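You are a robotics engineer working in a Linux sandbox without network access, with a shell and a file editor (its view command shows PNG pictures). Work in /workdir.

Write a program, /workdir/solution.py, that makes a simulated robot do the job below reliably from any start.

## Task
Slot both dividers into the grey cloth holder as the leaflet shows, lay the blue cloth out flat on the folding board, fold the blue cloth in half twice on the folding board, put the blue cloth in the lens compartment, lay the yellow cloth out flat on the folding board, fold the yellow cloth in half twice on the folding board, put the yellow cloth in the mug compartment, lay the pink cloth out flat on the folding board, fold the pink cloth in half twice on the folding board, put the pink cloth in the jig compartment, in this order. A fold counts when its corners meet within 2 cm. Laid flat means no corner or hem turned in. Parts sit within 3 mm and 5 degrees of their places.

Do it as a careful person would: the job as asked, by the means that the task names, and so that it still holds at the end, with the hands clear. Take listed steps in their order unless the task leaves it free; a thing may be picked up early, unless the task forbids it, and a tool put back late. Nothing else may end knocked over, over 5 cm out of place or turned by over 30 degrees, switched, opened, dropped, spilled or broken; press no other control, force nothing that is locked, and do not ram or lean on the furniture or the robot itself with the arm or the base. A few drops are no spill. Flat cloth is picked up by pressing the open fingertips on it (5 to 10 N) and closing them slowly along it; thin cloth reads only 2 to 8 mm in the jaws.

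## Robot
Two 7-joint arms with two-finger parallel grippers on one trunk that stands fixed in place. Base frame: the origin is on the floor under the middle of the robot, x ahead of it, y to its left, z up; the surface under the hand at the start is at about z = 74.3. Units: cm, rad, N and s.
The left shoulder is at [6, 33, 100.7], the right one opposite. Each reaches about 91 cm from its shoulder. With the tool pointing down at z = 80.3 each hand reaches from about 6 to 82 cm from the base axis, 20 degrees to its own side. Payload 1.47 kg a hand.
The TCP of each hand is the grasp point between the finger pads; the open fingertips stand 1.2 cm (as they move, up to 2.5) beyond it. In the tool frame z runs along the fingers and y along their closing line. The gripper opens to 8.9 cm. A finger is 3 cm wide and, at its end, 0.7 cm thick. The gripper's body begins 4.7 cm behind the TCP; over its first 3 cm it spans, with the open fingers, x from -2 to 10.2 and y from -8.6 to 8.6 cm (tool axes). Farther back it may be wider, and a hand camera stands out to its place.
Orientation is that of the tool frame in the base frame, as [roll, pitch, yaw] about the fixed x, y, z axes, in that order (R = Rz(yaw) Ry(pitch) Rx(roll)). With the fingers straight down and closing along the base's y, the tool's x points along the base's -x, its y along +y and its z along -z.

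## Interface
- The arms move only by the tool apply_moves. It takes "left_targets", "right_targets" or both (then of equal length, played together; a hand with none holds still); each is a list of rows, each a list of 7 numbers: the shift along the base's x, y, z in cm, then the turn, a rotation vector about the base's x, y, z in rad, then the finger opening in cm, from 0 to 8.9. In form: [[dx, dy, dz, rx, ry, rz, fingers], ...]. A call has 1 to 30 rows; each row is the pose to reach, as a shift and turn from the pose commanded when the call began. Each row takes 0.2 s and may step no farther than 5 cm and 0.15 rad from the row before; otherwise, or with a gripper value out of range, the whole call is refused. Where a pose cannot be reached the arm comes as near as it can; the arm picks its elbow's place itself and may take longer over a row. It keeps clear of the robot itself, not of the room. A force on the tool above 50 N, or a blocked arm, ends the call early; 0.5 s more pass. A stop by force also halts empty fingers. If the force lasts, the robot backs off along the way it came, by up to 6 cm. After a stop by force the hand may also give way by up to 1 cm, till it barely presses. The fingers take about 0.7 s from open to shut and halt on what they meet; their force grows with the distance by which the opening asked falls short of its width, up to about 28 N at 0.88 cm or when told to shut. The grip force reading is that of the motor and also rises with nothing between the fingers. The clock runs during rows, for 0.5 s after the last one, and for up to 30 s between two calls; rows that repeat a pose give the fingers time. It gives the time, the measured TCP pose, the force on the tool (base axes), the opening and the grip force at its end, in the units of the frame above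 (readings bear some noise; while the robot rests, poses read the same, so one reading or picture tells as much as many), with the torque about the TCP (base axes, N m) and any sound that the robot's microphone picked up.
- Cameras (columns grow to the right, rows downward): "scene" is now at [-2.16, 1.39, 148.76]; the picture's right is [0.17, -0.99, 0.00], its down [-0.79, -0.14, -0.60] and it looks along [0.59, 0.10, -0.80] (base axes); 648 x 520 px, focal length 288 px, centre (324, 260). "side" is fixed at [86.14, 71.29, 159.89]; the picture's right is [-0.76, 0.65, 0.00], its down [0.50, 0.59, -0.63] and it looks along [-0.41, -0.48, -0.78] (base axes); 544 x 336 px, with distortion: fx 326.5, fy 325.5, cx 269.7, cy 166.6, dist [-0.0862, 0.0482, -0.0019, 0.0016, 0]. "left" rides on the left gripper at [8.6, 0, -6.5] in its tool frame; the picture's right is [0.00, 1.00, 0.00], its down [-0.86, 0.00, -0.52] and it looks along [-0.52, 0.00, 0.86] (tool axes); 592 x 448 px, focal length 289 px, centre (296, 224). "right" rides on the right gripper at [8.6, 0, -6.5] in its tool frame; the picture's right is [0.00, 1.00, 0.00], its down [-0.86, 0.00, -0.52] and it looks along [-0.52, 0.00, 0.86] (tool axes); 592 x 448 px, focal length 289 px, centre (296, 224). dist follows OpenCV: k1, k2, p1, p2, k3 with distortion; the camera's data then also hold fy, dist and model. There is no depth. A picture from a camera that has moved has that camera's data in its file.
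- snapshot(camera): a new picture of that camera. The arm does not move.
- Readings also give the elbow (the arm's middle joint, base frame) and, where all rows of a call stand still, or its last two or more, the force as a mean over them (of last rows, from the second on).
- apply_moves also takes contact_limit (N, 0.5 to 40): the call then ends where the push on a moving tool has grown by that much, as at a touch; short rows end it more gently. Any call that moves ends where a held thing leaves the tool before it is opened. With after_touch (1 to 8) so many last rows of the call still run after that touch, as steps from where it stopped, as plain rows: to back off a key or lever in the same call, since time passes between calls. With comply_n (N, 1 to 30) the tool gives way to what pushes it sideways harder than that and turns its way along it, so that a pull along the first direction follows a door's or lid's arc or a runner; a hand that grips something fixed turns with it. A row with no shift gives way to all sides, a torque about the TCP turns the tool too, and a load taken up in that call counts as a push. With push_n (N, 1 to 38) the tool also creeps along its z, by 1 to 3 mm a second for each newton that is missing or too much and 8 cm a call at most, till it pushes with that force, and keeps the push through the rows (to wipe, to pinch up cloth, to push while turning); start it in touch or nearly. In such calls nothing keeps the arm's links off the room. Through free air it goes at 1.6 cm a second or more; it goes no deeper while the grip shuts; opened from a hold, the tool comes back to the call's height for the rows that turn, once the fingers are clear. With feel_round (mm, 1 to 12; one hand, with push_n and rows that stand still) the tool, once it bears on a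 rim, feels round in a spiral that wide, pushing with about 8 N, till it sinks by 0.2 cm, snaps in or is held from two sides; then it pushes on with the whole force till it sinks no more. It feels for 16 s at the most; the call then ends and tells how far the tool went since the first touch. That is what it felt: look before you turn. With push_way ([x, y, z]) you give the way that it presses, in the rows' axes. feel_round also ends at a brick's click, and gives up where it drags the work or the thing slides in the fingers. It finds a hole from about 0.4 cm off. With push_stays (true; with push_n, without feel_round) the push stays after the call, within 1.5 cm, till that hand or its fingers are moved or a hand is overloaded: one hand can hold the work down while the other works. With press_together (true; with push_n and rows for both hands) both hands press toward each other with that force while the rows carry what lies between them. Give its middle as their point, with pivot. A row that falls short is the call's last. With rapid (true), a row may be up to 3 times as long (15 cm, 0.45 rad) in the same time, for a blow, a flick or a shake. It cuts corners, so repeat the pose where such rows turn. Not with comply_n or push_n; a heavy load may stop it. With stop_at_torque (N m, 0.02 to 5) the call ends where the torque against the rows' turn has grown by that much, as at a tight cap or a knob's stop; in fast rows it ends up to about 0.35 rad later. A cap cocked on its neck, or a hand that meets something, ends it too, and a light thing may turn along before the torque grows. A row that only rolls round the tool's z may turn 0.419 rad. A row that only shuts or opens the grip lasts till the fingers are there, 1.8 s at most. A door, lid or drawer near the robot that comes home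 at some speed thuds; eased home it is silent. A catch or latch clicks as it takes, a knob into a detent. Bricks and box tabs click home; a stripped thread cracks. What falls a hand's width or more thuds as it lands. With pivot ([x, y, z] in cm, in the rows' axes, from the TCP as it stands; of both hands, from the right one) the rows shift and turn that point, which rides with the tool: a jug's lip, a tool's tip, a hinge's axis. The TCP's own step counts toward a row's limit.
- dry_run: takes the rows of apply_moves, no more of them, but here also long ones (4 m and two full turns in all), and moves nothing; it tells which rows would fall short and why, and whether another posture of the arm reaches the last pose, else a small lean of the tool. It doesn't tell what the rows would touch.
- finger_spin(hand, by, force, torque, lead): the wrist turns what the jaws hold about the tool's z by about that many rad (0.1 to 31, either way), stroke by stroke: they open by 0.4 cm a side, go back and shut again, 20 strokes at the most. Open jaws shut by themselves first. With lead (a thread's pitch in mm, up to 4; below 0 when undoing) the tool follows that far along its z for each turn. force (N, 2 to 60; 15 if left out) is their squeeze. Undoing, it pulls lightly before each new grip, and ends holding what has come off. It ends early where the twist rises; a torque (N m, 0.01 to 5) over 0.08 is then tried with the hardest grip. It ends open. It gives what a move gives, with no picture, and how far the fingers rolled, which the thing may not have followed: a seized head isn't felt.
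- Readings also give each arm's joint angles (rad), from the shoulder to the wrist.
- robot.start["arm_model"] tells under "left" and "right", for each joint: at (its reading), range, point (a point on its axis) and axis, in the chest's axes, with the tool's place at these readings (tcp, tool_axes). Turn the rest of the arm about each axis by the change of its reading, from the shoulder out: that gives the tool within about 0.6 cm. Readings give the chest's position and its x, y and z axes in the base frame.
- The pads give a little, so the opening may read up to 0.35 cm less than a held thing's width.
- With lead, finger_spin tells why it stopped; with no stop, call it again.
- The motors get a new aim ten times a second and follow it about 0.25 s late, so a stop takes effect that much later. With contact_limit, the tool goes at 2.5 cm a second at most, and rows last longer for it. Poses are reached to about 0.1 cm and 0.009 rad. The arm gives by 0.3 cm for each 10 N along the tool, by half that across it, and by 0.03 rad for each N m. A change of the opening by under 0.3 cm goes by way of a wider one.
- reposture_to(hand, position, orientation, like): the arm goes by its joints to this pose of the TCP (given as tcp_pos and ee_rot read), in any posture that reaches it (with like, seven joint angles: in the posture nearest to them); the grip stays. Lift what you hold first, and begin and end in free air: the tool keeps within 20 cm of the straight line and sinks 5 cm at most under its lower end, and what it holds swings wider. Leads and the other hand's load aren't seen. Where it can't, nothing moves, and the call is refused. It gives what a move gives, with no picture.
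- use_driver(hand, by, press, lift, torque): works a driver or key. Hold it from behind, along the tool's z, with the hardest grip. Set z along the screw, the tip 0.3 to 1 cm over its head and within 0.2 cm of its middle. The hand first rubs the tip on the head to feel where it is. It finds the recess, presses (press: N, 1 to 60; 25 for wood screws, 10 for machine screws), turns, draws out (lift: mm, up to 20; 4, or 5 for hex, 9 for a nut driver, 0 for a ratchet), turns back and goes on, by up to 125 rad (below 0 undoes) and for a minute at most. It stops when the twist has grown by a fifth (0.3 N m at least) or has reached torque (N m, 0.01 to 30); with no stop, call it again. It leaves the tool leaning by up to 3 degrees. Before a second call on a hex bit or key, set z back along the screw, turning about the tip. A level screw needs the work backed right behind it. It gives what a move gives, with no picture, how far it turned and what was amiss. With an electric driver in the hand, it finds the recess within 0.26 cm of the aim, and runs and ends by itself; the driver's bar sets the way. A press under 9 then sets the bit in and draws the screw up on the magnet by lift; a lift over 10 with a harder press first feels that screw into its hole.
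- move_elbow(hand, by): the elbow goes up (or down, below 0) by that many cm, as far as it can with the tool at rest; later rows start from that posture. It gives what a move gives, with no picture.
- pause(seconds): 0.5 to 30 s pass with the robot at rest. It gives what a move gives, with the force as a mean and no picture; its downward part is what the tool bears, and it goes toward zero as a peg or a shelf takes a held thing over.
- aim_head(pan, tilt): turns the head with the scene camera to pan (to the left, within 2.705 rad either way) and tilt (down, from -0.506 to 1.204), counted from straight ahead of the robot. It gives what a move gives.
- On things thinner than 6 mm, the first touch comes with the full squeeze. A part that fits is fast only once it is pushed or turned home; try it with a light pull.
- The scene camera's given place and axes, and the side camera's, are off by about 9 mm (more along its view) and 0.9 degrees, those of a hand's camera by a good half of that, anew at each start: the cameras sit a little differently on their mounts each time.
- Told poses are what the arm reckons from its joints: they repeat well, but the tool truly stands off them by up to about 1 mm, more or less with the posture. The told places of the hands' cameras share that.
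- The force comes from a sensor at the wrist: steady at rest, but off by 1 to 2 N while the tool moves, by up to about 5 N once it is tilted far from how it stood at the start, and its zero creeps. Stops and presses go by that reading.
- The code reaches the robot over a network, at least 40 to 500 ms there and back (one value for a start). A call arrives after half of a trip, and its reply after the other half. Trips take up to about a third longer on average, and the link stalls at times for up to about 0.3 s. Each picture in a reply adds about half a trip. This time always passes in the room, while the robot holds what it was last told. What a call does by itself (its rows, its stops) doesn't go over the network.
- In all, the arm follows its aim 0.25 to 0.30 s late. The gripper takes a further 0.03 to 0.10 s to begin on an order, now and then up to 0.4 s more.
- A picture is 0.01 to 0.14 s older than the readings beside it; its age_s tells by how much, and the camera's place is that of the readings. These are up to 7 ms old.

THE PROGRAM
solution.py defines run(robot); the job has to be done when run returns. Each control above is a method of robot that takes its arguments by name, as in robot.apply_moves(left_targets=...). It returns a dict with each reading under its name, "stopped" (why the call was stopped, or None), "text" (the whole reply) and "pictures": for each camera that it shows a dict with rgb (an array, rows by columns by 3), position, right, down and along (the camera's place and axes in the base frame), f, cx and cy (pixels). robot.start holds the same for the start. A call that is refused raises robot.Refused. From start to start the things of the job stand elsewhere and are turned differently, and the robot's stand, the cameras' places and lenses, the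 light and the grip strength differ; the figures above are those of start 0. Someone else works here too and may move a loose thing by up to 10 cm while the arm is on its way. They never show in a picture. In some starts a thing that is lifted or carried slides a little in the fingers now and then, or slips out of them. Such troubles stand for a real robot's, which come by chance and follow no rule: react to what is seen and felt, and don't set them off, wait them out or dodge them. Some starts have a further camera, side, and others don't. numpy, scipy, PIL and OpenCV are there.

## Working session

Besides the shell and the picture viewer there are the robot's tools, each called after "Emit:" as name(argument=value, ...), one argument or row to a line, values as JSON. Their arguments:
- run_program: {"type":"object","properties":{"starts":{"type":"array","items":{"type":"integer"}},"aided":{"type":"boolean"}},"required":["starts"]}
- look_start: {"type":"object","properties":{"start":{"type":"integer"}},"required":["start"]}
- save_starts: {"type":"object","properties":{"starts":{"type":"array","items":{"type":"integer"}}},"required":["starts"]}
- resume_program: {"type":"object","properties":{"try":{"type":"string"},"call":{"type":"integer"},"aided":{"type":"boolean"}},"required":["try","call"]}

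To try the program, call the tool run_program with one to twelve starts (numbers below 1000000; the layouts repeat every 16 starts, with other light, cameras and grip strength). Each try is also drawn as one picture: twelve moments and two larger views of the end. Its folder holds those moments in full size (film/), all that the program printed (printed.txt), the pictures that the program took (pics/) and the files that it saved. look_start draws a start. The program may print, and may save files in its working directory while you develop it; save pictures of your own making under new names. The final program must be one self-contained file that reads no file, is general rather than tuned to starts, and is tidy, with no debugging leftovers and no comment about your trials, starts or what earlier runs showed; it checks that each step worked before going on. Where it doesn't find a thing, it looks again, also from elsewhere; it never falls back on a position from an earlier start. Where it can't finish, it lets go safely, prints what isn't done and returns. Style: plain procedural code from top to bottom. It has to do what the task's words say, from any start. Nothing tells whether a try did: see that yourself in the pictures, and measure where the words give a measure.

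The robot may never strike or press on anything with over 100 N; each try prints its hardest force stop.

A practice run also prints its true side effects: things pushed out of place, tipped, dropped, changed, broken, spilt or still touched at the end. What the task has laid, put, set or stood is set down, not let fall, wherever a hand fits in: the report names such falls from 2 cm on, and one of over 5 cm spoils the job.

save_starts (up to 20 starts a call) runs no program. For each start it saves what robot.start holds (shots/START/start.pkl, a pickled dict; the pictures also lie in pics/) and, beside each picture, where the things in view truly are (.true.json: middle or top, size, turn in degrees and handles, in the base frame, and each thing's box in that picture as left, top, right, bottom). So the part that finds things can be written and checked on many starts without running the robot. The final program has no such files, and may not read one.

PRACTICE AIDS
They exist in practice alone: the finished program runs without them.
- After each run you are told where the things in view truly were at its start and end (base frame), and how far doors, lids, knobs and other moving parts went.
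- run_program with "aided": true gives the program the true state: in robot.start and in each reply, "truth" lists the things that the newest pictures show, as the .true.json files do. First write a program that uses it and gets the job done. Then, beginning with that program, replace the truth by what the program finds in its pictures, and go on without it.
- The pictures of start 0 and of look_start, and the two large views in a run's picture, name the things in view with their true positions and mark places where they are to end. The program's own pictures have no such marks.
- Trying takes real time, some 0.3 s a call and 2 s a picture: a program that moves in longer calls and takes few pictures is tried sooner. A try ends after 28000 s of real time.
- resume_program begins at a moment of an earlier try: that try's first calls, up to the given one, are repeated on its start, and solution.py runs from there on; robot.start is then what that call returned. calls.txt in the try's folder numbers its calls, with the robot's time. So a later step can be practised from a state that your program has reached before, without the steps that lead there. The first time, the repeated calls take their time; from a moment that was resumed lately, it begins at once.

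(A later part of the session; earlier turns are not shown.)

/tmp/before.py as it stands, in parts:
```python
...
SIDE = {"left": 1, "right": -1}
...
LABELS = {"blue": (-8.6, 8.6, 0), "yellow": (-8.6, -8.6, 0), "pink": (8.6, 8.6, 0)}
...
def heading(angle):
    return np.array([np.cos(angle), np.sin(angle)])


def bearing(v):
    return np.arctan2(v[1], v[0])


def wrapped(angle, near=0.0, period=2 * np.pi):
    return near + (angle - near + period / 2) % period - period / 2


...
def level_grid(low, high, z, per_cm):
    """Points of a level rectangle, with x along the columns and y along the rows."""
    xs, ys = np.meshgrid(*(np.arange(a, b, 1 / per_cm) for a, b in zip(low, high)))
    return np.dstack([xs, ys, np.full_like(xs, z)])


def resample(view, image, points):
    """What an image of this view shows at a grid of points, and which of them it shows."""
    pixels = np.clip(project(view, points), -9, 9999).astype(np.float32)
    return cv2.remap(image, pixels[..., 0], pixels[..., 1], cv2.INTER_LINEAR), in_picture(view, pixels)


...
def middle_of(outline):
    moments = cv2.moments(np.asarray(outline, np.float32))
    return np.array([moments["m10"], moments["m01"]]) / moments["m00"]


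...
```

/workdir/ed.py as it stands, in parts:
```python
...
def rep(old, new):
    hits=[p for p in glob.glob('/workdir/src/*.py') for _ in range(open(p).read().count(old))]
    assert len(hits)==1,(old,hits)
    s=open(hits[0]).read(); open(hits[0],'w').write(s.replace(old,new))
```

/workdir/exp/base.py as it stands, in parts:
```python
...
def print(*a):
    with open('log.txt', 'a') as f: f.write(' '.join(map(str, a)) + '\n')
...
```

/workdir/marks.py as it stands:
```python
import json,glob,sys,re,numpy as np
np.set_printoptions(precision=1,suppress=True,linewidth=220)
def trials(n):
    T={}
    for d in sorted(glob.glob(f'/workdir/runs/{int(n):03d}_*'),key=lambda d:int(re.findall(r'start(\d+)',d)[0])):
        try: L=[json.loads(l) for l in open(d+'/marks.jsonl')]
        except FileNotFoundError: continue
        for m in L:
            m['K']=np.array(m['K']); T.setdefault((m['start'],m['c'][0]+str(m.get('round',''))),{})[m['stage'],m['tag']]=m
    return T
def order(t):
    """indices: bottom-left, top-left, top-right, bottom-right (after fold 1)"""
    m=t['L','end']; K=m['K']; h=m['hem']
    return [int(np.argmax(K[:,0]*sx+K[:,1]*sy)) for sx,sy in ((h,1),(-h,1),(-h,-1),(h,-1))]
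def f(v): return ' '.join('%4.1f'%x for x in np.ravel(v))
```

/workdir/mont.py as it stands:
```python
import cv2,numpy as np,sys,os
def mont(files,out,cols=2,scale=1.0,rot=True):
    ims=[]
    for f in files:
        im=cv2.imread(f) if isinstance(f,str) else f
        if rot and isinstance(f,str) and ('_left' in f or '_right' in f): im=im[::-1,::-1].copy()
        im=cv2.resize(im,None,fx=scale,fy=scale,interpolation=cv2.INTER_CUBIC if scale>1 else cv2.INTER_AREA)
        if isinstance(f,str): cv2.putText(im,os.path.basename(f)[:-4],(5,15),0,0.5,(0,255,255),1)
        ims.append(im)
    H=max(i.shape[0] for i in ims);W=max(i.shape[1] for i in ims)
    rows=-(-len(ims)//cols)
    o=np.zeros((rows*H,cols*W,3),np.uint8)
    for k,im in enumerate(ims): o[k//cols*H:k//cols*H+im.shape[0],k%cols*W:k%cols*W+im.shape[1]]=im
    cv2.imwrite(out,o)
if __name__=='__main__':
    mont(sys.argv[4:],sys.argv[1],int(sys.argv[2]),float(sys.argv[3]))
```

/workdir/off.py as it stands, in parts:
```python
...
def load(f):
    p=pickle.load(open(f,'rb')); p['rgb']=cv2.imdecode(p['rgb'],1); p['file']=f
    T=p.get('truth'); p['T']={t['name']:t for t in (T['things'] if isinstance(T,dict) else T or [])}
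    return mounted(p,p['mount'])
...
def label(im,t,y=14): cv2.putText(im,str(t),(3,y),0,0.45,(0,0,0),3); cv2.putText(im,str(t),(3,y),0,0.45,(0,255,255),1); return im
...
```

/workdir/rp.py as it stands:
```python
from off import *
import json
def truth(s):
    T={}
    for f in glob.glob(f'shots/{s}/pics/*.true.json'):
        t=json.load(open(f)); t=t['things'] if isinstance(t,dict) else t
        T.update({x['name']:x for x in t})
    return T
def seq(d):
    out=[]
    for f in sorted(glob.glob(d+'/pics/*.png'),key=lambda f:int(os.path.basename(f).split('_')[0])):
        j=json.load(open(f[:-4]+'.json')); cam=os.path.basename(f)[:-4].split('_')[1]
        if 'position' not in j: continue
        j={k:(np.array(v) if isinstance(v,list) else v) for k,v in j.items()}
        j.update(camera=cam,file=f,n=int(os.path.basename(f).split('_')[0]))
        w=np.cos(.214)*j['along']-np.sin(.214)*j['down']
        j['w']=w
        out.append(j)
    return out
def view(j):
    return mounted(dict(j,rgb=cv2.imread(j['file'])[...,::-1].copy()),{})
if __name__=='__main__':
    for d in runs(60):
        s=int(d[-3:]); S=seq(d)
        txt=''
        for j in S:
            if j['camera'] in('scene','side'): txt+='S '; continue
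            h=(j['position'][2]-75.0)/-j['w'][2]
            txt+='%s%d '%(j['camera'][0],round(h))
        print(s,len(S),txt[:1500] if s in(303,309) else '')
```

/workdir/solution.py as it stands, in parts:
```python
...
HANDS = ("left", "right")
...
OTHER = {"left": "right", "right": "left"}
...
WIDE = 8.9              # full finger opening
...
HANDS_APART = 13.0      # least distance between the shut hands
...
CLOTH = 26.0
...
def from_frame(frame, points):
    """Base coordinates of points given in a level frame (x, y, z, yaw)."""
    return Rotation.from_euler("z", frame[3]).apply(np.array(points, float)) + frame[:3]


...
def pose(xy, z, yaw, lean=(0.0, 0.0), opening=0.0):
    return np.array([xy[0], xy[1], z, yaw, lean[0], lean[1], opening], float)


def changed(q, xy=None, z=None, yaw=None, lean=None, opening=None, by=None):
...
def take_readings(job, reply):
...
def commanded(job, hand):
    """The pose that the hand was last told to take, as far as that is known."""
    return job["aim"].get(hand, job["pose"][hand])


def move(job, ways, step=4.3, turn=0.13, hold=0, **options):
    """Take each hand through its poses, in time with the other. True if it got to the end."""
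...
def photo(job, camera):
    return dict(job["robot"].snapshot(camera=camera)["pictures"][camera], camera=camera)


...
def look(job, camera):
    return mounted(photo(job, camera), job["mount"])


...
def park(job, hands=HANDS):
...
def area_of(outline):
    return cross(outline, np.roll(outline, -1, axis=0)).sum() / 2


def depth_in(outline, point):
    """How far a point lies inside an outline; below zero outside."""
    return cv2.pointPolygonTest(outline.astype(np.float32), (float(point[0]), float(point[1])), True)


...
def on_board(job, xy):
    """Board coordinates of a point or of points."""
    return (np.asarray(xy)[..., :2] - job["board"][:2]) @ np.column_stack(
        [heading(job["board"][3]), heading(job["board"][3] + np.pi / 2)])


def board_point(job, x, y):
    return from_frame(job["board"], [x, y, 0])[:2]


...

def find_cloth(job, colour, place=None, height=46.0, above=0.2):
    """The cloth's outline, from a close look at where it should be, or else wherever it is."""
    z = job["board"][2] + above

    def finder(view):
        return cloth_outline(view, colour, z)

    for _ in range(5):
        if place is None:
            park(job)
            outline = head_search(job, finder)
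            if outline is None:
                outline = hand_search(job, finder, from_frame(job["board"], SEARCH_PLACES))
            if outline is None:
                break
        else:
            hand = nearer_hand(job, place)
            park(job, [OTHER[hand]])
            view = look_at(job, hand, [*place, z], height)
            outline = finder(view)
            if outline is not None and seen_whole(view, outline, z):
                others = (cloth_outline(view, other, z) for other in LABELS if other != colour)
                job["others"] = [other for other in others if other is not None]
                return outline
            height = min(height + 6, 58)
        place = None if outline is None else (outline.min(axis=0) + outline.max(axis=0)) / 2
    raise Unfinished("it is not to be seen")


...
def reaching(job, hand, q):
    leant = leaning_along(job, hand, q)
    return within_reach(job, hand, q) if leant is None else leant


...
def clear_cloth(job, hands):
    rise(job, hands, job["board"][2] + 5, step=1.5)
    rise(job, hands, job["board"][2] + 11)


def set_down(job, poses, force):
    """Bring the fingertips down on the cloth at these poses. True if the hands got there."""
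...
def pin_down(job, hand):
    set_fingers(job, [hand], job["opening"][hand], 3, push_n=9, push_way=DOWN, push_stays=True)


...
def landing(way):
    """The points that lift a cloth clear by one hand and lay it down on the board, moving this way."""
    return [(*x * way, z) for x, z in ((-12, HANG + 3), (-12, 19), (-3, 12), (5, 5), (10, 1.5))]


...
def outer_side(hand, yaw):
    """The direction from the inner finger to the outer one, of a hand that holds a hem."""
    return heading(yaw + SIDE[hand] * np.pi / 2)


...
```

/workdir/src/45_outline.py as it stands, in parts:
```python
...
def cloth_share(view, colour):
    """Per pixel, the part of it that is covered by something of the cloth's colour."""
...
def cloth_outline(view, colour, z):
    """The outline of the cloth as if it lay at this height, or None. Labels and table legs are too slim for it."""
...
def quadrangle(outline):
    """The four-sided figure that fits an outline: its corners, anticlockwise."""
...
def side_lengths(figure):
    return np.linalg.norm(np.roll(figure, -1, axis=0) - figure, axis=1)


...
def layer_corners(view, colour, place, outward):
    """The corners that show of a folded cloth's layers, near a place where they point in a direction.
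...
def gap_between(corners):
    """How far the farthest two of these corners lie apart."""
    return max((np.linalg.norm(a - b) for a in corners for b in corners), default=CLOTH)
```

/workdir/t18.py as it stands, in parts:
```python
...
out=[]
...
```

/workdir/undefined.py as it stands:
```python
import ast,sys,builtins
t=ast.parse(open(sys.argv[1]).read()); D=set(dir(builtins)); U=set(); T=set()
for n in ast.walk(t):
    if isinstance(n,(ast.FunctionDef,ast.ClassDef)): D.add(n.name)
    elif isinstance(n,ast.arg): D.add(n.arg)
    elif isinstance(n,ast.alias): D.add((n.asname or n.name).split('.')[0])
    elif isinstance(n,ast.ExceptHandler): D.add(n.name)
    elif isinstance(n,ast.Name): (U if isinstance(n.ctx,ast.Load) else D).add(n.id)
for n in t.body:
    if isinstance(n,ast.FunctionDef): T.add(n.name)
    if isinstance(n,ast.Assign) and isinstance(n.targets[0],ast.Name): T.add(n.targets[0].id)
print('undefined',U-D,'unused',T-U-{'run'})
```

```bash
cd /workdir; cat > rp3.py <<'E'
from rp import *
R=pickle.load(open('R60.pkl','rb'))
D={300:(1.4,1.3,.9),301:(1.1,1.8,1.6),303:(1.0,.9,1.4),304:(.8,1.1,1.0),305:(.9,1.97,1.0),310:(1.4,1.5,1.6),311:(.8,1.5,1.3),306:(2.2,2.2,1.3),307:(5.4,1.1,1.3),308:(1.4,2.4,1.1),309:(2.2,0,0),302:(0,0,0)}
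def tile(v,col,place,direc,txt):
    found=layer_corners(v,col,place,direc)
    a=direc-np.pi/4
    u,w=np.meshgrid(np.arange(3,-5.5,-1/24),np.arange(3,-5.5,-1/24))
    P=np.dstack([place[0]+u*np.cos(a)-w*np.sin(a),place[1]+u*np.sin(a)+w*np.cos(a),np.full_like(u,place[2])])
    im=resample(v,v['rgb'],P)[0][...,::-1].astype(np.float32)
    im=np.clip(im*170/np.percentile(im[100:,100:].max(axis=2),80),0,255).astype(np.uint8).copy()
    for k,p in enumerate(found):
        q=p-place[:2]; cv2.circle(im,(int((3-q@heading(a))*24),int((3-q@heading(a+np.pi/2))*24)),3,(0,0,255) if k==0 else (0,255,0),1)
    return label(im,txt+' g%.2f'%gap_between(found)),found
rows=[];bad=[];rej=[]
for k,r in enumerate(R):
    if r['kind']!='S' or r['j'] is None: continue
    col=r['col']; d=D[r['s']][list(LABELS).index(col)] if r['ok'] else -1
    f2,f1=R[k-1],R[k-2]
    ims=[];gs=[]
    for j in f1['j']:
        h=j['camera']; v=view(j)
        g=f1['bxy']+7*heading(f1['fw'])+SIDE[h]*12*heading(f1['fw']+np.pi/2)
        P=level_grid(g-7,g+7,f1['bz']+.4,10); c=cv2.medianBlur(resample(v,cloth_share(v,col),P)[0],3)>.5
        o=f1['fw']+SIDE[h]*np.pi/4; F=P[c,:2]; g=F[(F@heading(o)).argmax()]
        im,f=tile(v,col,np.append(g,f1['bz']+.4),o,f"{r['s']} F1{h[0]}"); ims.append(im); gs.append(gap_between(f))
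    for q,n in((f2,'F2'),(r,'S D%.1f'%d)):
        o=cloth_outline(view(q['far']),col,q['bz']+.8); v=view(q['j']); place=q['j']['t']
        direc=bearing(place[:2]-middle_of(o)); base=q.get('hy',q.get('fw'))
        direc=wrapped(base+np.pi/4,direc,np.pi/2)
        im,f=tile(v,col,place,direc,n); ims.append(im); gs.append(gap_between(f))
    print(r['s'],col,d,np.round(gs,2),np.round(side_lengths(quadrangle(o)),1))
    (rej if d<0 else bad if d>1.7 else rows).extend(ims)
mont(bad,'b60.png',8,1); mont(rej,'r60.png',8,1); mont(rows[3::4],'g60.png',8,1)
E
python3 rp3.py
```

```text
300 blue 1.4 [0.07 0.95 0.9  1.5 ] [13.2 12.8 13.1 13.3]
300 yellow 1.3 [1.   0.15 1.04 1.12] [12.4 13.1 13.1 13.1]
300 pink 0.9 [1.29 0.15 0.6  0.87] [12.9 11.8 12.5 13.6]
301 blue 1.1 [0.07 0.99 0.78 0.7 ] [12.7 12.9 13.  13.7]
301 yellow 1.8 [0.13 1.08 1.23 1.88] [13.5 12.9 12.9 12. ]
301 pink 1.6 [0.07 0.51 1.44 1.57] [14.4 13.4 12.9 10.9]
302 blue -1 [1.46 1.82 1.41 1.89] [13.7 13.2 12.6 13.8]
302 blue -1 [0.15 1.49 1.59 2.33] [12.7 10.5 13.7 12.7]
302 blue -1 [1.49 0.38 1.7  2.27] [13.  13.6 13.2 12.6]
302 blue -1 [0.73 0.76 0.76 1.95] [11.5 12.9 13.8 12. ]
303 blue 1.0 [1.24 0.54 1.08 0.91] [12.4 13.1 13.  13.3]
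303 yellow 0.9 [1.27 0.57 0.13 0.93] [13.  12.3 13.3 13.2]
303 pink 1.4 [0.   0.47 0.48 0.09] [13.4 13.3 12.  12.1]
304 blue 0.8 [0.15 0.74 0.13 0.85] [12.8 12.  12.1 13. ]
304 yellow 1.1 [0.89 0.81 0.07 0.15] [12.  11.8 12.6 13.4]
304 pink 1.0 [0.07 1.46 0.36 0.13] [12.6 12.5 12.3 12.3]
305 blue 0.9 [0.09 0.76 0.75 0.54] [13.7 12.4 13.3 14.1]
305 yellow 1.97 [0.13 0.95 0.47 0.54] [13.5 12.3 12.  13.8]
305 pink 1.0 [0.71 0.36 1.19 1.09] [13.2 13.9 13.1 12.8]
306 blue -1 [0.13 0.71 1.23 1.6 ] [12.7 12.9 14.2 13. ]
306 yellow 2.2 [1.46 0.09 1.48 1.47] [12.9 12.4 13.9 12.6]
306 pink 1.3 [1.7  0.2  0.9  1.27] [12.2 12.6 13.2 13.4]
307 blue 5.4 [0.15 1.37 0.99 0.94] [13.7 11.9 12.5 12.3]
307 yellow 1.1 [0.09 0.93 1.03 0.52] [13.3 11.3 11.9 11.8]
307 pink -1 [0.07 0.66 1.33 1.73] [12.2 12.7 12.7 13. ]
307 pink 1.3 [0.63 0.95 0.45 1.22] [12.8 12.7 12.2 13.3]
308 blue 1.4 [1.65 0.   1.34 1.37] [12.7 12.3 13.1 13.2]
308 yellow -1 [1.17 0.66 0.47 2.56] [12.7 13.4 14.5 12.3]
308 yellow 2.4 [0.09 0.15 1.5  1.8 ] [14.2 12.3 10.1 12.4]
308 pink 1.1 [0.13 0.84 0.27 0.45] [12.9 13.4 12.8 13.3]
309 blue 2.2 [1.16 0.45 1.   1.29] [14.  11.8 12.1 12.9]
310 blue 1.4 [0.47 1.05 0.69 1.39] [13.3 13.1 13.  13.2]
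310 yellow 1.5 [0.57 1.25 1.04 1.43] [14.6 13.1 12.9 13.4]
310 pink 1.6 [0.   0.93 0.66 0.52] [14.2 13.6 13.1 12.7]
311 blue 0.8 [0.15 0.8  0.66 0.69] [13.2 12.7 13.1 12.9]
311 yellow 1.5 [0.13 1.18 0.2  1.05] [14.1 12.6 12.6 12.7]
311 pink -1 [0.47 1.08 1.1  1.07] [11.5 13.3 13.2 12.5]
311 pink 1.3 [1.64 1.23 1.82 0.6 ] [12.5 13.9 12.2 12.9]
```

View /workdir/b60.png

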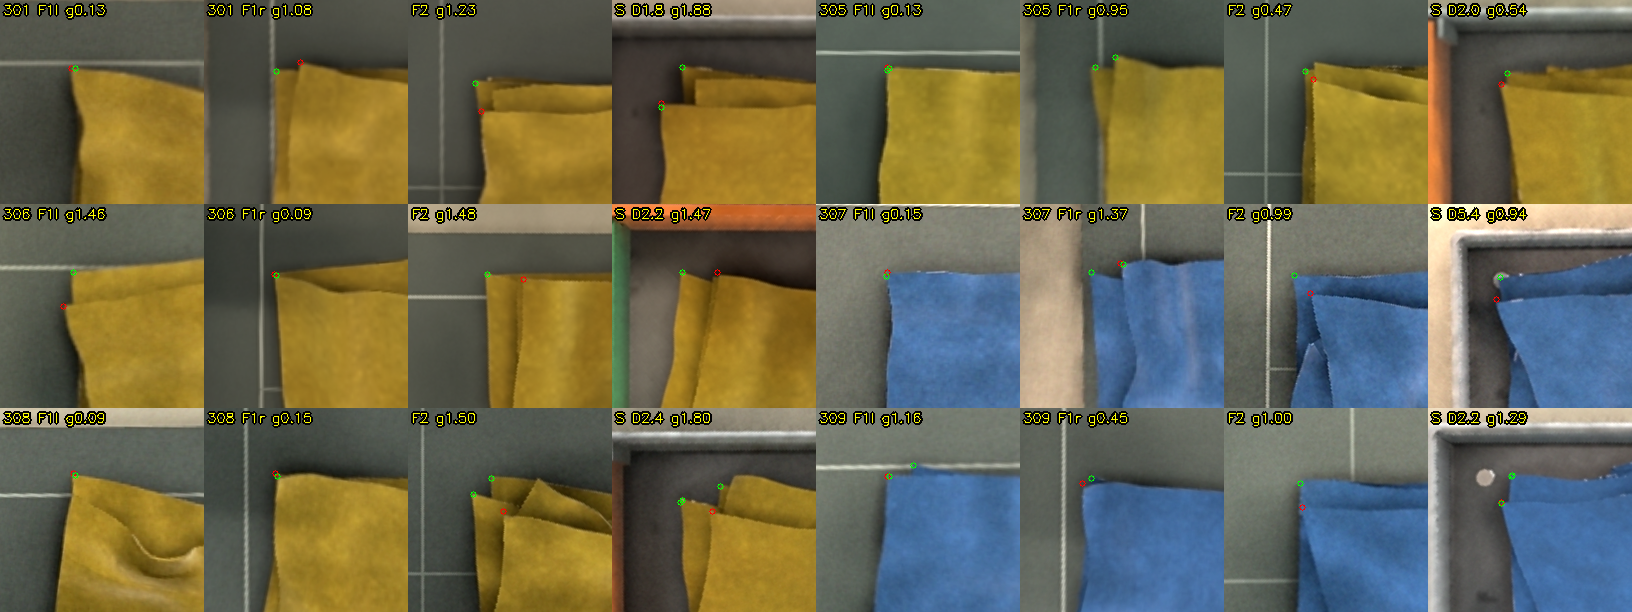

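View /workdir/r60.png

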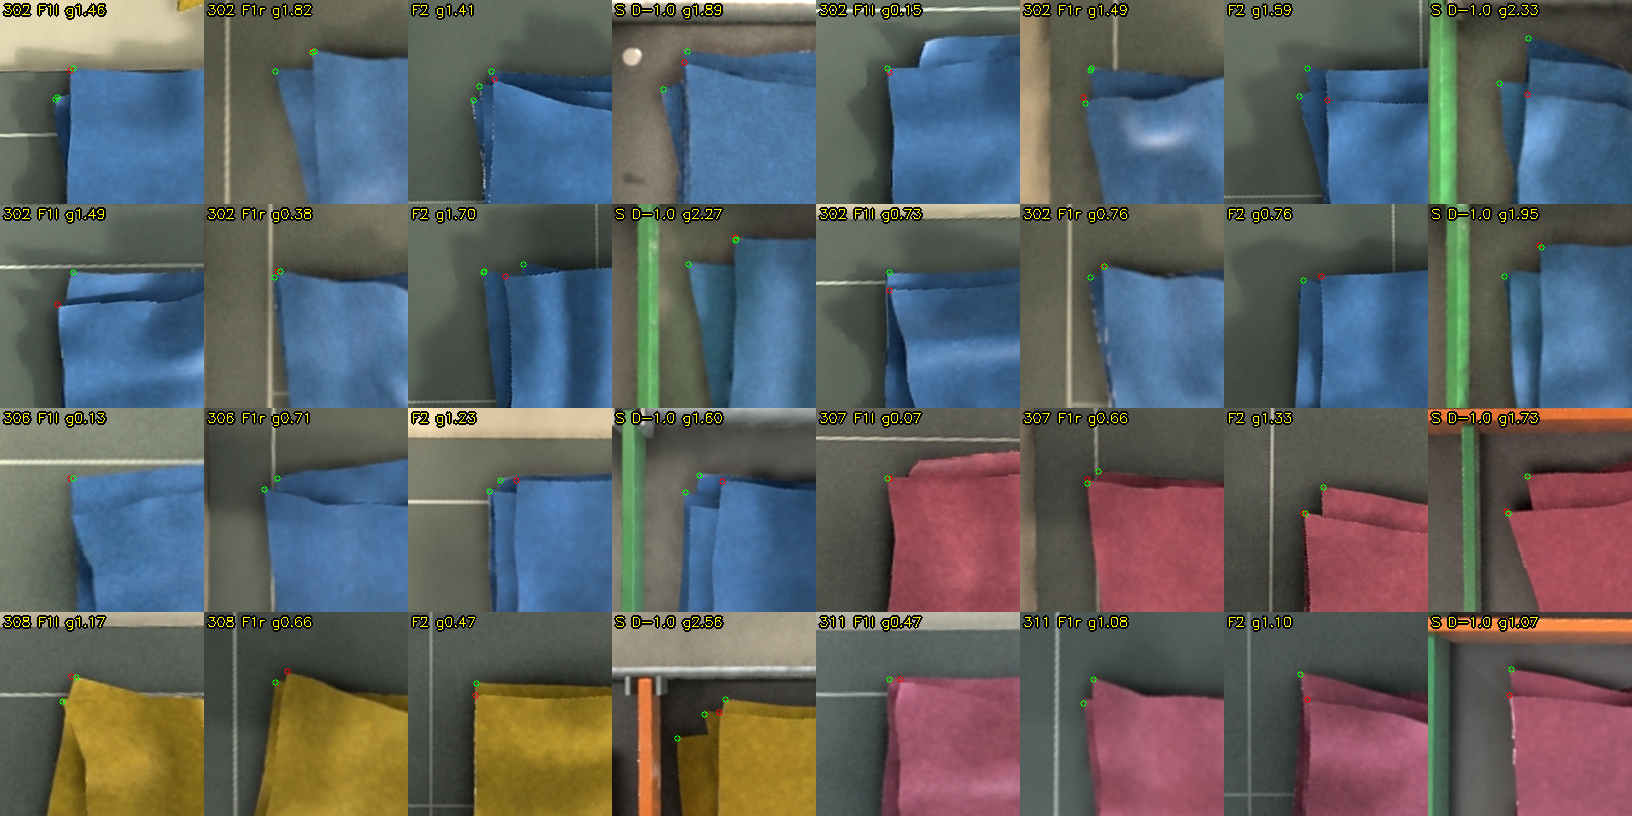

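```bash
cd /workdir; sed -n '/^def front_edge/,$p' src/30_survey.py; sed -n '1,55p' src/45_outline.py; cat ed.py fin.py; ls -t *.py | head -20; head -c 1500 runs/059_start*/printed.txt | head -40; ls -d runs/05[4-9]_* | tr '\n' ' '
```

```text
def front_edge(job, pictures):
    """Where the table ends in front of the board: the place along the board's x at which the brightness jumps."""
    local = level_grid((-28, -14), (-BOARD / 2 - 0.7, 14), -BOARD_THICK, 10)
    points = from_frame(job["board"], local.reshape(-1, 3)).reshape(local.shape)
    jumps = 0
    for picture in pictures:
        grey, seen = resample(mounted(picture, job["mount"]), picture["rgb"].astype(np.float32).mean(axis=2), points)
        jumps += (np.diff(grey, axis=1) * (seen[:, 1:] & seen[:, :-1])).sum(axis=0)
    return local[0, np.abs(gaussian_filter1d(jumps, 1)).argmax(), 0] + 0.05


def survey(job):
    """Find board and holder, feel the board's height and calibrate the hand cameras on them."""
    locate_board(job)
    locate_holder(job)
    sightings = []
    job["level"] = {}
    for hand in HANDS:
        park(job, [OTHER[hand]])
        for view in views_round(job, hand, job["board"], 38):
            seen = find_board(view, WORK_LEVEL + np.arange(-3, 4))
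            if seen is not None and np.linalg.norm((seen - job["board"])[:2]) < 7:
                job["board"] = changed(seen, z=WORK_LEVEL)
                sightings.append((view, "board", board_crossings(view, seen)))
        if not any(pairs and picture["camera"] == hand for picture, _, pairs in sightings):
            raise Unfinished("the folding board is not to be seen from close by")
        move(job, {hand: within_reach(job, hand, pose(job["board"], job["board"][2] + 3, job["pose"][hand][3] - 0.7))})
        touch_down(job, hand, job["board"][2] - 3, step=0.45)
        job["level"][hand] = job["pose"][hand][2]
        rise(job, [hand], job["level"][hand] + 15)
    for view in views_round(job, "right", job["holder"], 30):
        labels = find_labels(view, job["holder"][2])
        sightings.append((view, "holder", [(LABELS[c], project(view, labels[c])) for c in labels]))
    job["board"][2] = np.mean(list(job["level"].values()))
    job["table"] = job["board"][2] - BOARD_THICK
    if calibrate(job, [s for s in sightings if s[2]]) > 2:
        raise Unfinished("the views of board and holder do not agree")
    job["front"] = front_edge(job, [picture for picture, thing, _ in sightings if thing == "board"])


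# ---------------------------------------------------------------- the shape of a cloth

def cross(a, b):
    return a[..., 0] * b[..., 1] - a[..., 1] * b[..., 0]


def area_of(outline):
    return cross(outline, np.roll(outline, -1, axis=0)).sum() / 2


def depth_in(outline, point):
    """How far a point lies inside an outline; below zero outside."""
    return cv2.pointPolygonTest(outline.astype(np.float32), (float(point[0]), float(point[1])), True)


def blurred_within(image, part, blur):
    """The image, blurred with no regard to what lies outside a part of it."""
    return cv2.GaussianBlur(image * part, (0, 0), blur) / (cv2.GaussianBlur(part, (0, 0), blur) + 1e-4)


def cloth_share(view, colour):
    """Per pixel, the part of it that is covered by something of the cloth's colour."""
    sure = colourfulness(view, colour) > (0.45 if colour == "yellow" else 0.25)
    sure = cv2.morphologyEx(sure.astype(np.uint8), cv2.MORPH_OPEN, np.ones((3, 3)))
    tint = cv2.GaussianBlur(view["rgb"].astype(np.float32), (0, 0), 0.6) @ np.float32(TINTS[colour])
    inner, outer = cv2.erode(sure, np.ones((5, 5))), 1 - cv2.dilate(sure, np.ones((7, 7)))
    high, low = (blurred_within(tint, np.float32(part), 2.5) for part in (inner, outer))
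    share = np.clip((tint - low) / np.maximum(high - low, 12), 0, 1)
    return np.where(inner | outer, inner, share).astype(np.float32)


def evenly_spaced(outline):
    """The outline, smoothed, running anticlockwise, with a point every millimetre."""
    outline = gaussian_filter1d(outline[::int(np.sign(area_of(outline)))], 1.5, axis=0, mode="wrap")
    closed = np.vstack([outline, outline[:1]])
    run = np.append(0, np.cumsum(np.linalg.norm(np.diff(closed, axis=0), axis=1)))
    return np.transpose([np.interp(np.arange(0, run[-1], 0.1), run, c) for c in closed.T])


def cloth_outline(view, colour, z):
    """The outline of the cloth as if it lay at this height, or None. Labels and table legs are too slim for it."""
    share = cloth_share(view, colour)
    points = level_grid((5, -110), (110, 100), z, 2)
    covered = (resample(view, share, points)[0] > 0.5).astype(np.uint8)
    depth = cv2.distanceTransform(covered, cv2.DIST_L2, 5) / 2
    if depth.max() < 3.3:
        return None
    parts = cv2.connectedComponents(covered)[1]
    rough = points[(parts == parts.flat[depth.argmax()]) & (depth > 2.2), :2]
    fine = level_grid(rough.min(axis=0) - 8, rough.max(axis=0) + 8, z, 10)
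    outline = patches(resample(view, share, fine)[0] > 0.5, 0)[0]
    return evenly_spaced(fine[outline[:, 1], outline[:, 0], :2])


def fitted_line(points):
import re,glob
def sub(name, new):
    for path in glob.glob('/workdir/src/*.py'):
        s=open(path).read()
        m=re.search(r'^def '+name+r'\(.*?(?=^def |^# -----|\Z)', s, re.S|re.M)
        if m:
            open(path,'w').write(s[:m.start()]+(new.strip('\n')+'\n\n\n' if new.strip() else '')+s[m.end():]); return
    raise KeyError(name)
def rep(old, new):
    hits=[p for p in glob.glob('/workdir/src/*.py') for _ in range(open(p).read().count(old))]
    assert len(hits)==1,(old,hits)
    s=open(hits[0]).read(); open(hits[0],'w').write(s.replace(old,new))
import glob,re,subprocess
s=''.join(open(f).read() for f in sorted(glob.glob('/workdir/src/*.py')))
s='\n'.join(l for l in s.split('\n') if not l.endswith('#D'))
s=re.sub(r'\n{4,}','\n\n\n',s); s=re.sub(r'(# -{20,}.*)\n\n\n',r'\1\n\n',s).rstrip()+'\n'
open('/workdir/solution.py','w').write(s)
for n in re.findall(r'^def (\w+)',s,re.M)+re.findall(r'^([A-Z_]+) =',s,re.M):
    if len(re.findall(r'\b'+n+r'\b',s))<2 and n!='run': print('unused',n)
print([(i+1,len(l)) for i,l in enumerate(s.split('\n')) if len(l)>125],len(s.split('\n')))
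subprocess.run('python3 -m py_compile solution.py; python3 undefined.py solution.py; date',shell=True,cwd='/workdir')
rp3.py
rp2.py
rp.py
final_060.py
solution.py
fake.py
d52.py
d51.py
lp2.py
lp.py
hue3.py
hue2.py
u.py
d53.py
d50.py
d49.py
d48.py
t20.py
t13.py
t19.py
==> runs/059_start272/printed.txt <==
Stopped, as time. Not done: lay out, fold and stow the yellow cloth; lay out, fold and stow the pink cloth

==> runs/059_start273/printed.txt <==
Stopped, as time. Not done: lay out, fold and stow the pink cloth

==> runs/059_start274/printed.txt <==
Stopped, as time. Not done: lay out, fold and stow the yellow cloth; lay out, fold and stow the pink cloth

==> runs/059_start275/printed.txt <==

==> runs/059_start276/printed.txt <==

==> runs/059_start278/printed.txt <==
Stopped, as time. Not done: lay out, fold and stow the pink cloth

==> runs/059_start279/printed.txt <==

==> runs/059_start280/printed.txt <==

==> runs/059_start281/printed.txt <==
Stopped, as time. Not done: lay out, fold and stow the pink cloth

==> runs/059_start282/printed.txt <==

==> runs/059_start283/printed.txt <==

==> runs/059_start285/printed.txt <==
Stopped, as time. Not done: lay out, fold and stow the yellow cloth; lay out, fold and stow the pink cloth
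runs/054_start208 runs/054_start209 runs/054_start210 runs/054_start212 runs/054_start213 runs/054_start214 runs/054_start215 runs/054_start217 runs/054_start219 runs/054_start221 runs/054_start222 runs/054_start223 runs/055_start224 runs/055_start225 runs/055_start226 runs/055_start228 runs/055_start229 runs/055_start230 runs/055_start231 runs/055_start232 runs/055_start234 runs/055_start237 runs/055_start238 runs/055_start239 runs/056_start240 runs/056_start241 runs/056_start242 runs/056_start244 runs/056_start245 runs/056_start246 runs/056_start247 runs/056_start249 runs/056_start251 runs/056_start253 runs/056_start254 runs/056_start255 runs/057_start256 runs/057_start258 runs/057_start259 runs/057_start260 runs/057_start261 runs/057_start263 runs/057_start264 runs/057_start266 runs/057_start268 runs/057_start269 runs/057_start270 runs/057_start271 runs/058_start264 runs/059_start272 runs/059_start273 runs/059_start274 runs/059_start275 runs/059_start276 runs/059_start278 runs/059_start279 runs/059_start280 runs/059_start281 runs/059_start282 runs/059_start283 runs/059_start285 
```

```bash
cd /workdir; python3 - <<'E'
from ed import *
rep('''def find_cloth(job, colour, place=None''','''def caught_on(job, hand, colour):
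    """True if the cloth hangs from one of the open fingers: what shows of it then moves along with the hand."""
    first = cloth_outline(look(job, hand), colour, job["board"][2])
    if first is None:
        return False
    aside = SIDE[hand] * on_board(job, job["pose"][hand])[1]
    shift = (10 if aside < 22 else -10) * outer_side(hand, job["board"][3])
    if not move(job, {hand: changed(commanded(job, hand), by=shift)}, step=2, hold=3):
        return False
    second = cloth_outline(look(job, hand), colour, job["board"][2])
    return second is not None and np.percentile([abs(depth_in(first + shift, p)) for p in second[::20]], 90) < 4


def strip_off(job, hand):
    """Trail a cloth that has caught on a finger over the board, pin it under the other hand and pull the finger out."""
    side, (level, forward) = SIDE[hand], job["board"][2:4]
    points = from_frame(job["board"], landing(np.array([0, side])) + [(0, 15 * side, 9), (0, 24 * side, 14)])
    way = [reaching(job, hand, pose(p, p[2], forward, opening=3)) for p in points]
    pin = reaching(job, OTHER[hand], pose(board_point(job, 0, (9.5 - HANDS_APART) * side), level, forward))
    park(job, [OTHER[hand]])
    if move(job, {hand: way[:-2]}, step=2.2) and set_down(job, {OTHER[hand]: pin}, 4):
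        pin_down(job, OTHER[hand])
        move(job, {hand: way[-2:]}, step=1.0)
    clear_cloth(job, HANDS)


def find_cloth(job, colour, place=None''')
rep('''            height = min(height + 6, 58)
''','''            caught = next((h for h in (hand, OTHER[hand]) if caught_on(job, h, colour)), None)
            if caught:
                strip_off(job, caught)
                place = job["board"][:2]
                continue
            height = min(height + 6, 58)
''')
E
python3 fin.py; cat > h309.py <<'E'
import pickle,numpy as np
st=pickle.load(open('shots/309/start.pkl','rb'))
sh={h:(np.array(st["chest position"])+np.array(st["arm_model"][h]["point"][0])@np.array(st["chest axes"])).round(2).tolist() for h in('left','right')}
s=open('solution.py').read()
s+='''

def run(robot):
    job = {"robot": robot, "pose": {}, "aim": {}, "shoulder": {h: np.array(v) for h, v in %r.items()}, "mount": {}, "slotted": 2}
    job["opening"] = {h: min(robot.start[h + "_opening"], WIDE) for h in HANDS}
    take_readings(job, robot.start)
    job.update(board=np.array([45, 3.5, 74.3, 0]), holder=np.array([47.5, -33.5, 74.4, 0]), table=74.0, front=-18.0, level={h: 74.3 for h in HANDS})
    g = globals()
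    def traced(name):
        f = g[name]
        def w(job, *a, **k):
            r = f(job, *a, **k)
            if name == "send":
                print("  t", job["reply"]["time"], {h: (np.round(job["pose"][h][:3], 1).tolist(), job["reply"][h + "_wrist_force"]) for h in a[0]}, job["reply"]["stopped"])
                if job.get("film"): photo(job, "scene")
            else:
                print(name, a, r, job["reply"]["time"])
                job["film"] = name == "caught_on" and bool(r)
            return r
        g[name] = w
    for n in ("caught_on", "strip_off", "send"): traced(n)
    try:
        o = find_cloth(job, "yellow", job["board"][:2])
        print("found", middle_of(o), area_of(o) / CLOTH ** 2)
        for h in HANDS:
            for c in ("yellow", "pink"): caught_on(job, h, c)
    except Unfinished as e:
        print("unfinished", e)
''' % sh
open('solution.py','w').write(s)
E
python3 h309.py; python3 -m py_compile solution.py; cat d52.py d53.py | head -80
```

```text
undefined set() unused set()
[] 2010
from off import *
from st import rounds,idx,D
ims=[]
for n,names in ((59,('278b0','278y1','280y0','285b2','285b3')),(57,('261b0',)),(56,('255y1','247y0'))):
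  for name,L,t in rounds(n):
    if name not in names: continue
    i=idx(t); neat=t['F1','match']['V']['neat']; i=i if neat=='left' else i[::-1]
    s=name+' '+neat[0]
    for m in L:
        if m['stage']=='F2' or (m['stage'],m['tag'])==('F1','end'):
            K=m['K'][i]
            if m['tag'] in ('gap','shoved'): continue
            s+='\n   %-8s K1-K0 %s K2-K3 %s K3-K0 %s'%(m['tag'],(K[1]-K[0]).round(1),(K[2]-K[3]).round(1),(K[3]-K[0]).round(1))
    print(s)
    if n==59 and name[:3]=='278' or n==57:
      for key in (('F2','ready'),('F2','apex'),('F2','end'),('F2','gap'),('S','gap')):
        if key in t: ims.append(cv2.resize(pic(load(f"runs/0{n}_start{name[:3]}/p{t[key]['pic']:03d}.pkl")),None,fx=.66,fy=.66))
        else: ims.append(0*ims[-1])
mont(ims,'view/a.png',5,1)
from st import *
R=[];EE=[]
for n in sys.argv[1].split(','):
  for name,L,t in rounds(n):
    if ('F2','end') not in t or ('L','end') not in t: continue
    i=idx(t); r=t['F2','ready']['K'][i]; sg=1
    if r[0,0]<r[3,0]: i=i[::-1]; sg=-1
    e=t['F2','end']['K'][i]
    if D(e)>2.75: continue
    h=t['F2','held']; hand=np.array(h['hands']['left'][:3]); low=t['F2','apex']['V']['lowest']; p=t['F2','pinched']; F=np.array(t['F2','ready']['V']['fig'])
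    S=[np.array(s) for s in t['F1','match']['V']['stacks']][::sg]; short=[np.abs(s[:,1]).max()-abs(s[0,1]) for s in S]
    ymid=e[2:,0].mean()-e[:2,0].mean(); EE.append((e-e[0])[:,:2])
    dep=p['hands']['left'][0]-(F[0,0]*.45+F[1,0]*.55)
    R.append(dict(y=hand[0]-low[0]-ymid+dep,ymid=ymid,one=1,r54=n=='54',r56=n=='56',est=-19-F[1,0]-2.1,tilt=F[0,0]-F[1,0],spare=np.linalg.norm(F[2]-F[1])-26,slid=low[0]-F[2,0],jaw=p['hands']['left'][3]-.28,hard=L[0]['start']%16 in (2,13),sg=sg,short1=short[1]-.8,short0=short[0],far=F[2,0]-F[3,0],dep=dep-3.15,redo=L[0]['round']>0,wn=abs(F[0,1]-F[1,1])-12.3))
Z={k:np.array([r[k] for r in R],float) for k in R[0]}; y=Z.pop('y'); ym=Z.pop('ymid'); print(len(y),'now',np.sqrt((ym**2).mean()).round(2),{k:(round(float(v.mean()),2),round(float(v.std()),2)) for k,v in Z.items()})
def loo(u):
    A=np.column_stack([Z[k] for k in u]); H=A@np.linalg.pinv(A); return (y-H@y)/(1-np.diag(H))
use=['one']; E=np.array(EE)
for _ in range(7):
    use.append(min((k for k in Z if k not in use),key=lambda k:(loo(use+[k])**2).mean()))
    Q=E.copy(); Q[:,2:,0]+=(-loo(use)-ym)[:,None]; x=np.array([D(q) for q in Q])
    print(dict(zip(use,np.linalg.lstsq(np.column_stack([Z[k] for k in use]),y,rcond=None)[0].round(2).tolist())),'loo %.2f D %.2f %.2f'%(np.sqrt((loo(use)**2).mean()),x.mean(),(x>1.6).mean()))
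x=np.array([D(q) for q in E]); print(x.mean(),(x>1.6).mean())
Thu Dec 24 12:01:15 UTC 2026
```

Emit:
resume_program(
  try="060_start309",
  call=388,
)

```text
start 309: the program ran to its end; ended at 828 s after 34 calls; force stops 1, the hardest at 50 N; side effects: none; picture: runs/062_start309/film.png
truly, at the start (base frame, cm): green divider middle [64.0, 3.5, 76.6], turned -90.0 degrees; orange divider middle [68.0, 3.5, 76.6], turned -90.0 degrees; blue cloth middle [35.7, 30.3, 75.4], its own corners [[42.7, 25.4, 74.1], [43.9, 39.5, 76.7], [27.9, 39.1, 74.1], [29.2, 20.8, 74.1]], 44% lying open; folding board top [45.0, 3.5, 74.3], turned 90.0 degrees; lens compartment top [38.9, -24.9, 74.4], turned 90.0 degrees; yellow cloth middle [49.8, 33.5, 75.5], its own corners [[44.1, 24.5, 74.1], [53.7, 24.6, 74.1], [55.0, 40.8, 74.1], [44.6, 39.2, 74.1]], 31% lying open; mug compartment top [38.9, -42.1, 74.4], turned 90.0 degrees; pink cloth middle [65.0, 32.4, 75.5], its own corners [[60.4, 24.2, 74.1], [67.0, 21.6, 74.2], [68.9, 42.7, 74.3], [59.6, 39.9, 74.1]], 32% lying open; jig compartment top [56.1, -24.9, 74.4], turned 90.0 degrees
truly, at the end (base frame, cm): green divider middle [47.5, -33.5, 76.6], turned -90.0 degrees; orange divider middle [47.6, -33.5, 76.6], turned -180.0 degrees; blue cloth middle [37.7, -25.2, 75.1], its own corners [[33.1, -18.6, 75.1], [32.2, -20.6, 74.6], [32.7, -19.4, 74.6], [31.9, -19.0, 74.5]], 25% lying open; folding board top [45.0, 3.5, 74.3], turned 90.0 degrees; lens compartment top [38.9, -24.9, 74.4], turned 90.0 degrees; yellow cloth middle [46.3, 7.1, 75.4], its own corners [[55.2, 5.4, 74.8], [50.7, 16.9, 74.4], [52.9, 3.6, 74.4], [38.1, 5.1, 74.6]], 32% lying open; mug compartment top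 [38.9, -42.1, 74.4], turned 90.0 degrees; pink cloth middle [64.9, 32.3, 75.5], its own corners [[61.3, 23.8, 74.1], [67.0, 21.5, 74.2], [69.0, 42.7, 74.3], [59.7, 39.9, 74.1]], 32% lying open; jig compartment top [56.1, -24.9, 74.4], turned 90.0 degrees
  t 790.9 {'left': ([40.9, 6.7, 109.3], [1.0, -0.8, -0.3])} None
  t 793.6 {'left': ([40.9, 16.6, 109.3], [0.8, -0.6, -0.2])} None
caught_on ('left', 'yellow') True 793.6
  t 798.3 {'left': ([45.0, -8.5, 95.0], [0.7, -0.6, -0.8])} None
  t 802.8 {'left': ([45.0, 13.5, 75.8], [0.7, -0.8, -0.5])} None
  t 805.7 {'right': ([44.9, 0.0, 84.3], [0.5, -0.3, 0.4])} None
  t 807.0 {'right': ([45.1, -0.0, 76.8], [0.2, -0.6, 0.4])} None
  t 809.2 {'right': ([45.0, 0.0, 74.7], [0.5, -0.7, 2.4])} stopped in row 8 (right hand): the force on the tool changed by as much as was asked; the commanded pose now lies on the row's line, as far along as the tool got
  t 810.5 {'right': ([45.1, 0.1, 74.7], [-1.3, -1.5, 8.0])} None
  t 815.0 {'left': ([45.1, 24.6, 86.6], [0.6, -0.2, -0.7])} stopped in row 19 (right hand): the force on the tool passed its limit at 50 N (the readings are from after the stop); the commanded pose is now the measured one
  t 816.5 {'left': ([45.1, 24.6, 86.6], [0.8, -0.6, -0.5]), 'right': ([45.2, 0.5, 79.3], [-0.1, -0.5, 0.4])} None
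  t 817.6 {'left': ([45.1, 24.6, 86.6], [0.7, -0.5, -0.8]), 'right': ([45.1, 0.5, 85.3], [0.4, -0.4, 0.3])} None
strip_off ('left',) None 817.6
  t 820.1 {'right': ([42.0, -32.5, 104.3], [0.2, -0.3, 0.1])} None
  t 822.5 {'left': ([40.8, 6.6, 109.2], [0.8, -0.3, -0.1])} None
found [46.04555516  7.40855514] 0.2954591413796002
  t 825.3 {'left': ([40.7, 16.6, 109.2], [0.6, -0.3, -0.1])} None
caught_on ('left', 'yellow') False 825.3
  t 828.0 {'left': ([40.8, 26.6, 109.2], [1.0, -0.4, 0.0])} None
caught_on ('left', 'pink') False 828.0
caught_on ('right', 'yellow') False 828.0
caught_on ('right', 'pink') False 828.0
```

```bash
cd /workdir; python3 fin.py; ls runs/062_start309/pics | grep png | tail -30 | tr '\n' ' '; python3 - <<'E'
from mont import mont
import glob,cv2,os
fs=sorted(glob.glob('runs/062_start309/pics/*.png'),key=lambda f:int(os.path.basename(f).split('_')[0]))[-19:]
ims=[]
for f in fs:
    if 'scene' in f: ims.append(cv2.resize(cv2.imread(f)[130:340,160:440],(592,448),interpolation=cv2.INTER_CUBIC))
    else: ims.append(f)
mont(ims[:16],'m309.png',4,0.66)
E
cat st.py
```

```text
undefined set() unused set()
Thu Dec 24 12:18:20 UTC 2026
[] 2010
442_left.png 443_left.png 445_left.png 447_scene.png 449_scene.png 451_scene.png 453_scene.png 455_scene.png 457_scene.png 459_scene.png 461_scene.png 463_scene.png 466_left.png 467_left.png 469_left.png 470_left.png 472_left.png 473_right.png 474_right.png from marks import *
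D=lambda K,n=2:np.linalg.norm((K[:,None]-K[None])[...,:n],axis=2).max()
def rounds(n):
    for d in sorted(glob.glob(f'/workdir/runs/{int(n):03d}_*'),key=lambda d:int(d.split('start')[-1])):
        try: A=[json.loads(l) for l in open(d+'/marks.jsonl')]
        except FileNotFoundError: continue
        for m in A: m['K']=np.array(m['K'])
        for c in ('blue','yellow','pink'):
            for r in range(20):
                L=[m for m in A if m['c']==c and m['round']==r]
                if L: yield '%3d%s%d'%(L[0]['start'],c[0],r),L,{(m['stage'],m['tag']):m for m in L}
def idx(t):
    K=t['L','end']['K']; return [int(np.argmax(K[:,0]*sx+K[:,1]*sy)) for sx,sy in ((-1,1),(1,1),(1,-1),(-1,-1))]
if __name__=='__main__':
  for name,L,t in rounds(sys.argv[1]):
    acts=''.join(m['tag'][0]+('%d'%min(99,100*m['open']) if len(sys.argv)>2 else '') for m in L if m['stage']=='L' and re.match('fetch|pull$|turn|spread|unfold|wipe|comb|over',m['tag']))
    s=name+' %-6s'%acts
    if ('L','end') in t: s+=' %.2f'%t['L','end']['open']; i=idx(t)
    if ('F1','end') in t:
        K=t['F1','end']['K'][i]; s+=' F1 %s |%s z%.1f'%(f((K[1]-K[0])[:2]),f((K[2]-K[3])[:2]),K[:,2].max())
    elif ('F1','servo') in t: V=t['F1','servo']['V']; s+=' abort %s %s'%(f(V['seen_left']),f(V['seen_right']))
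    if ('F2','end') in t:
        K=t['F2','end']['K'][i]; s+=' F2 %s z%.1f D %.1f'%(f((K[3]-K[0])[:2]),K[:,2].max(),D(K))
    if ('S','end') in t: K=t['S','end']['K']; s+=' S %.1f (%.1f)'%(D(K),D(K,3))
    print(s,'@%d'%L[-1]['t'],*[L[-1]['V'].get(k) for k in sys.argv[3:]])
```

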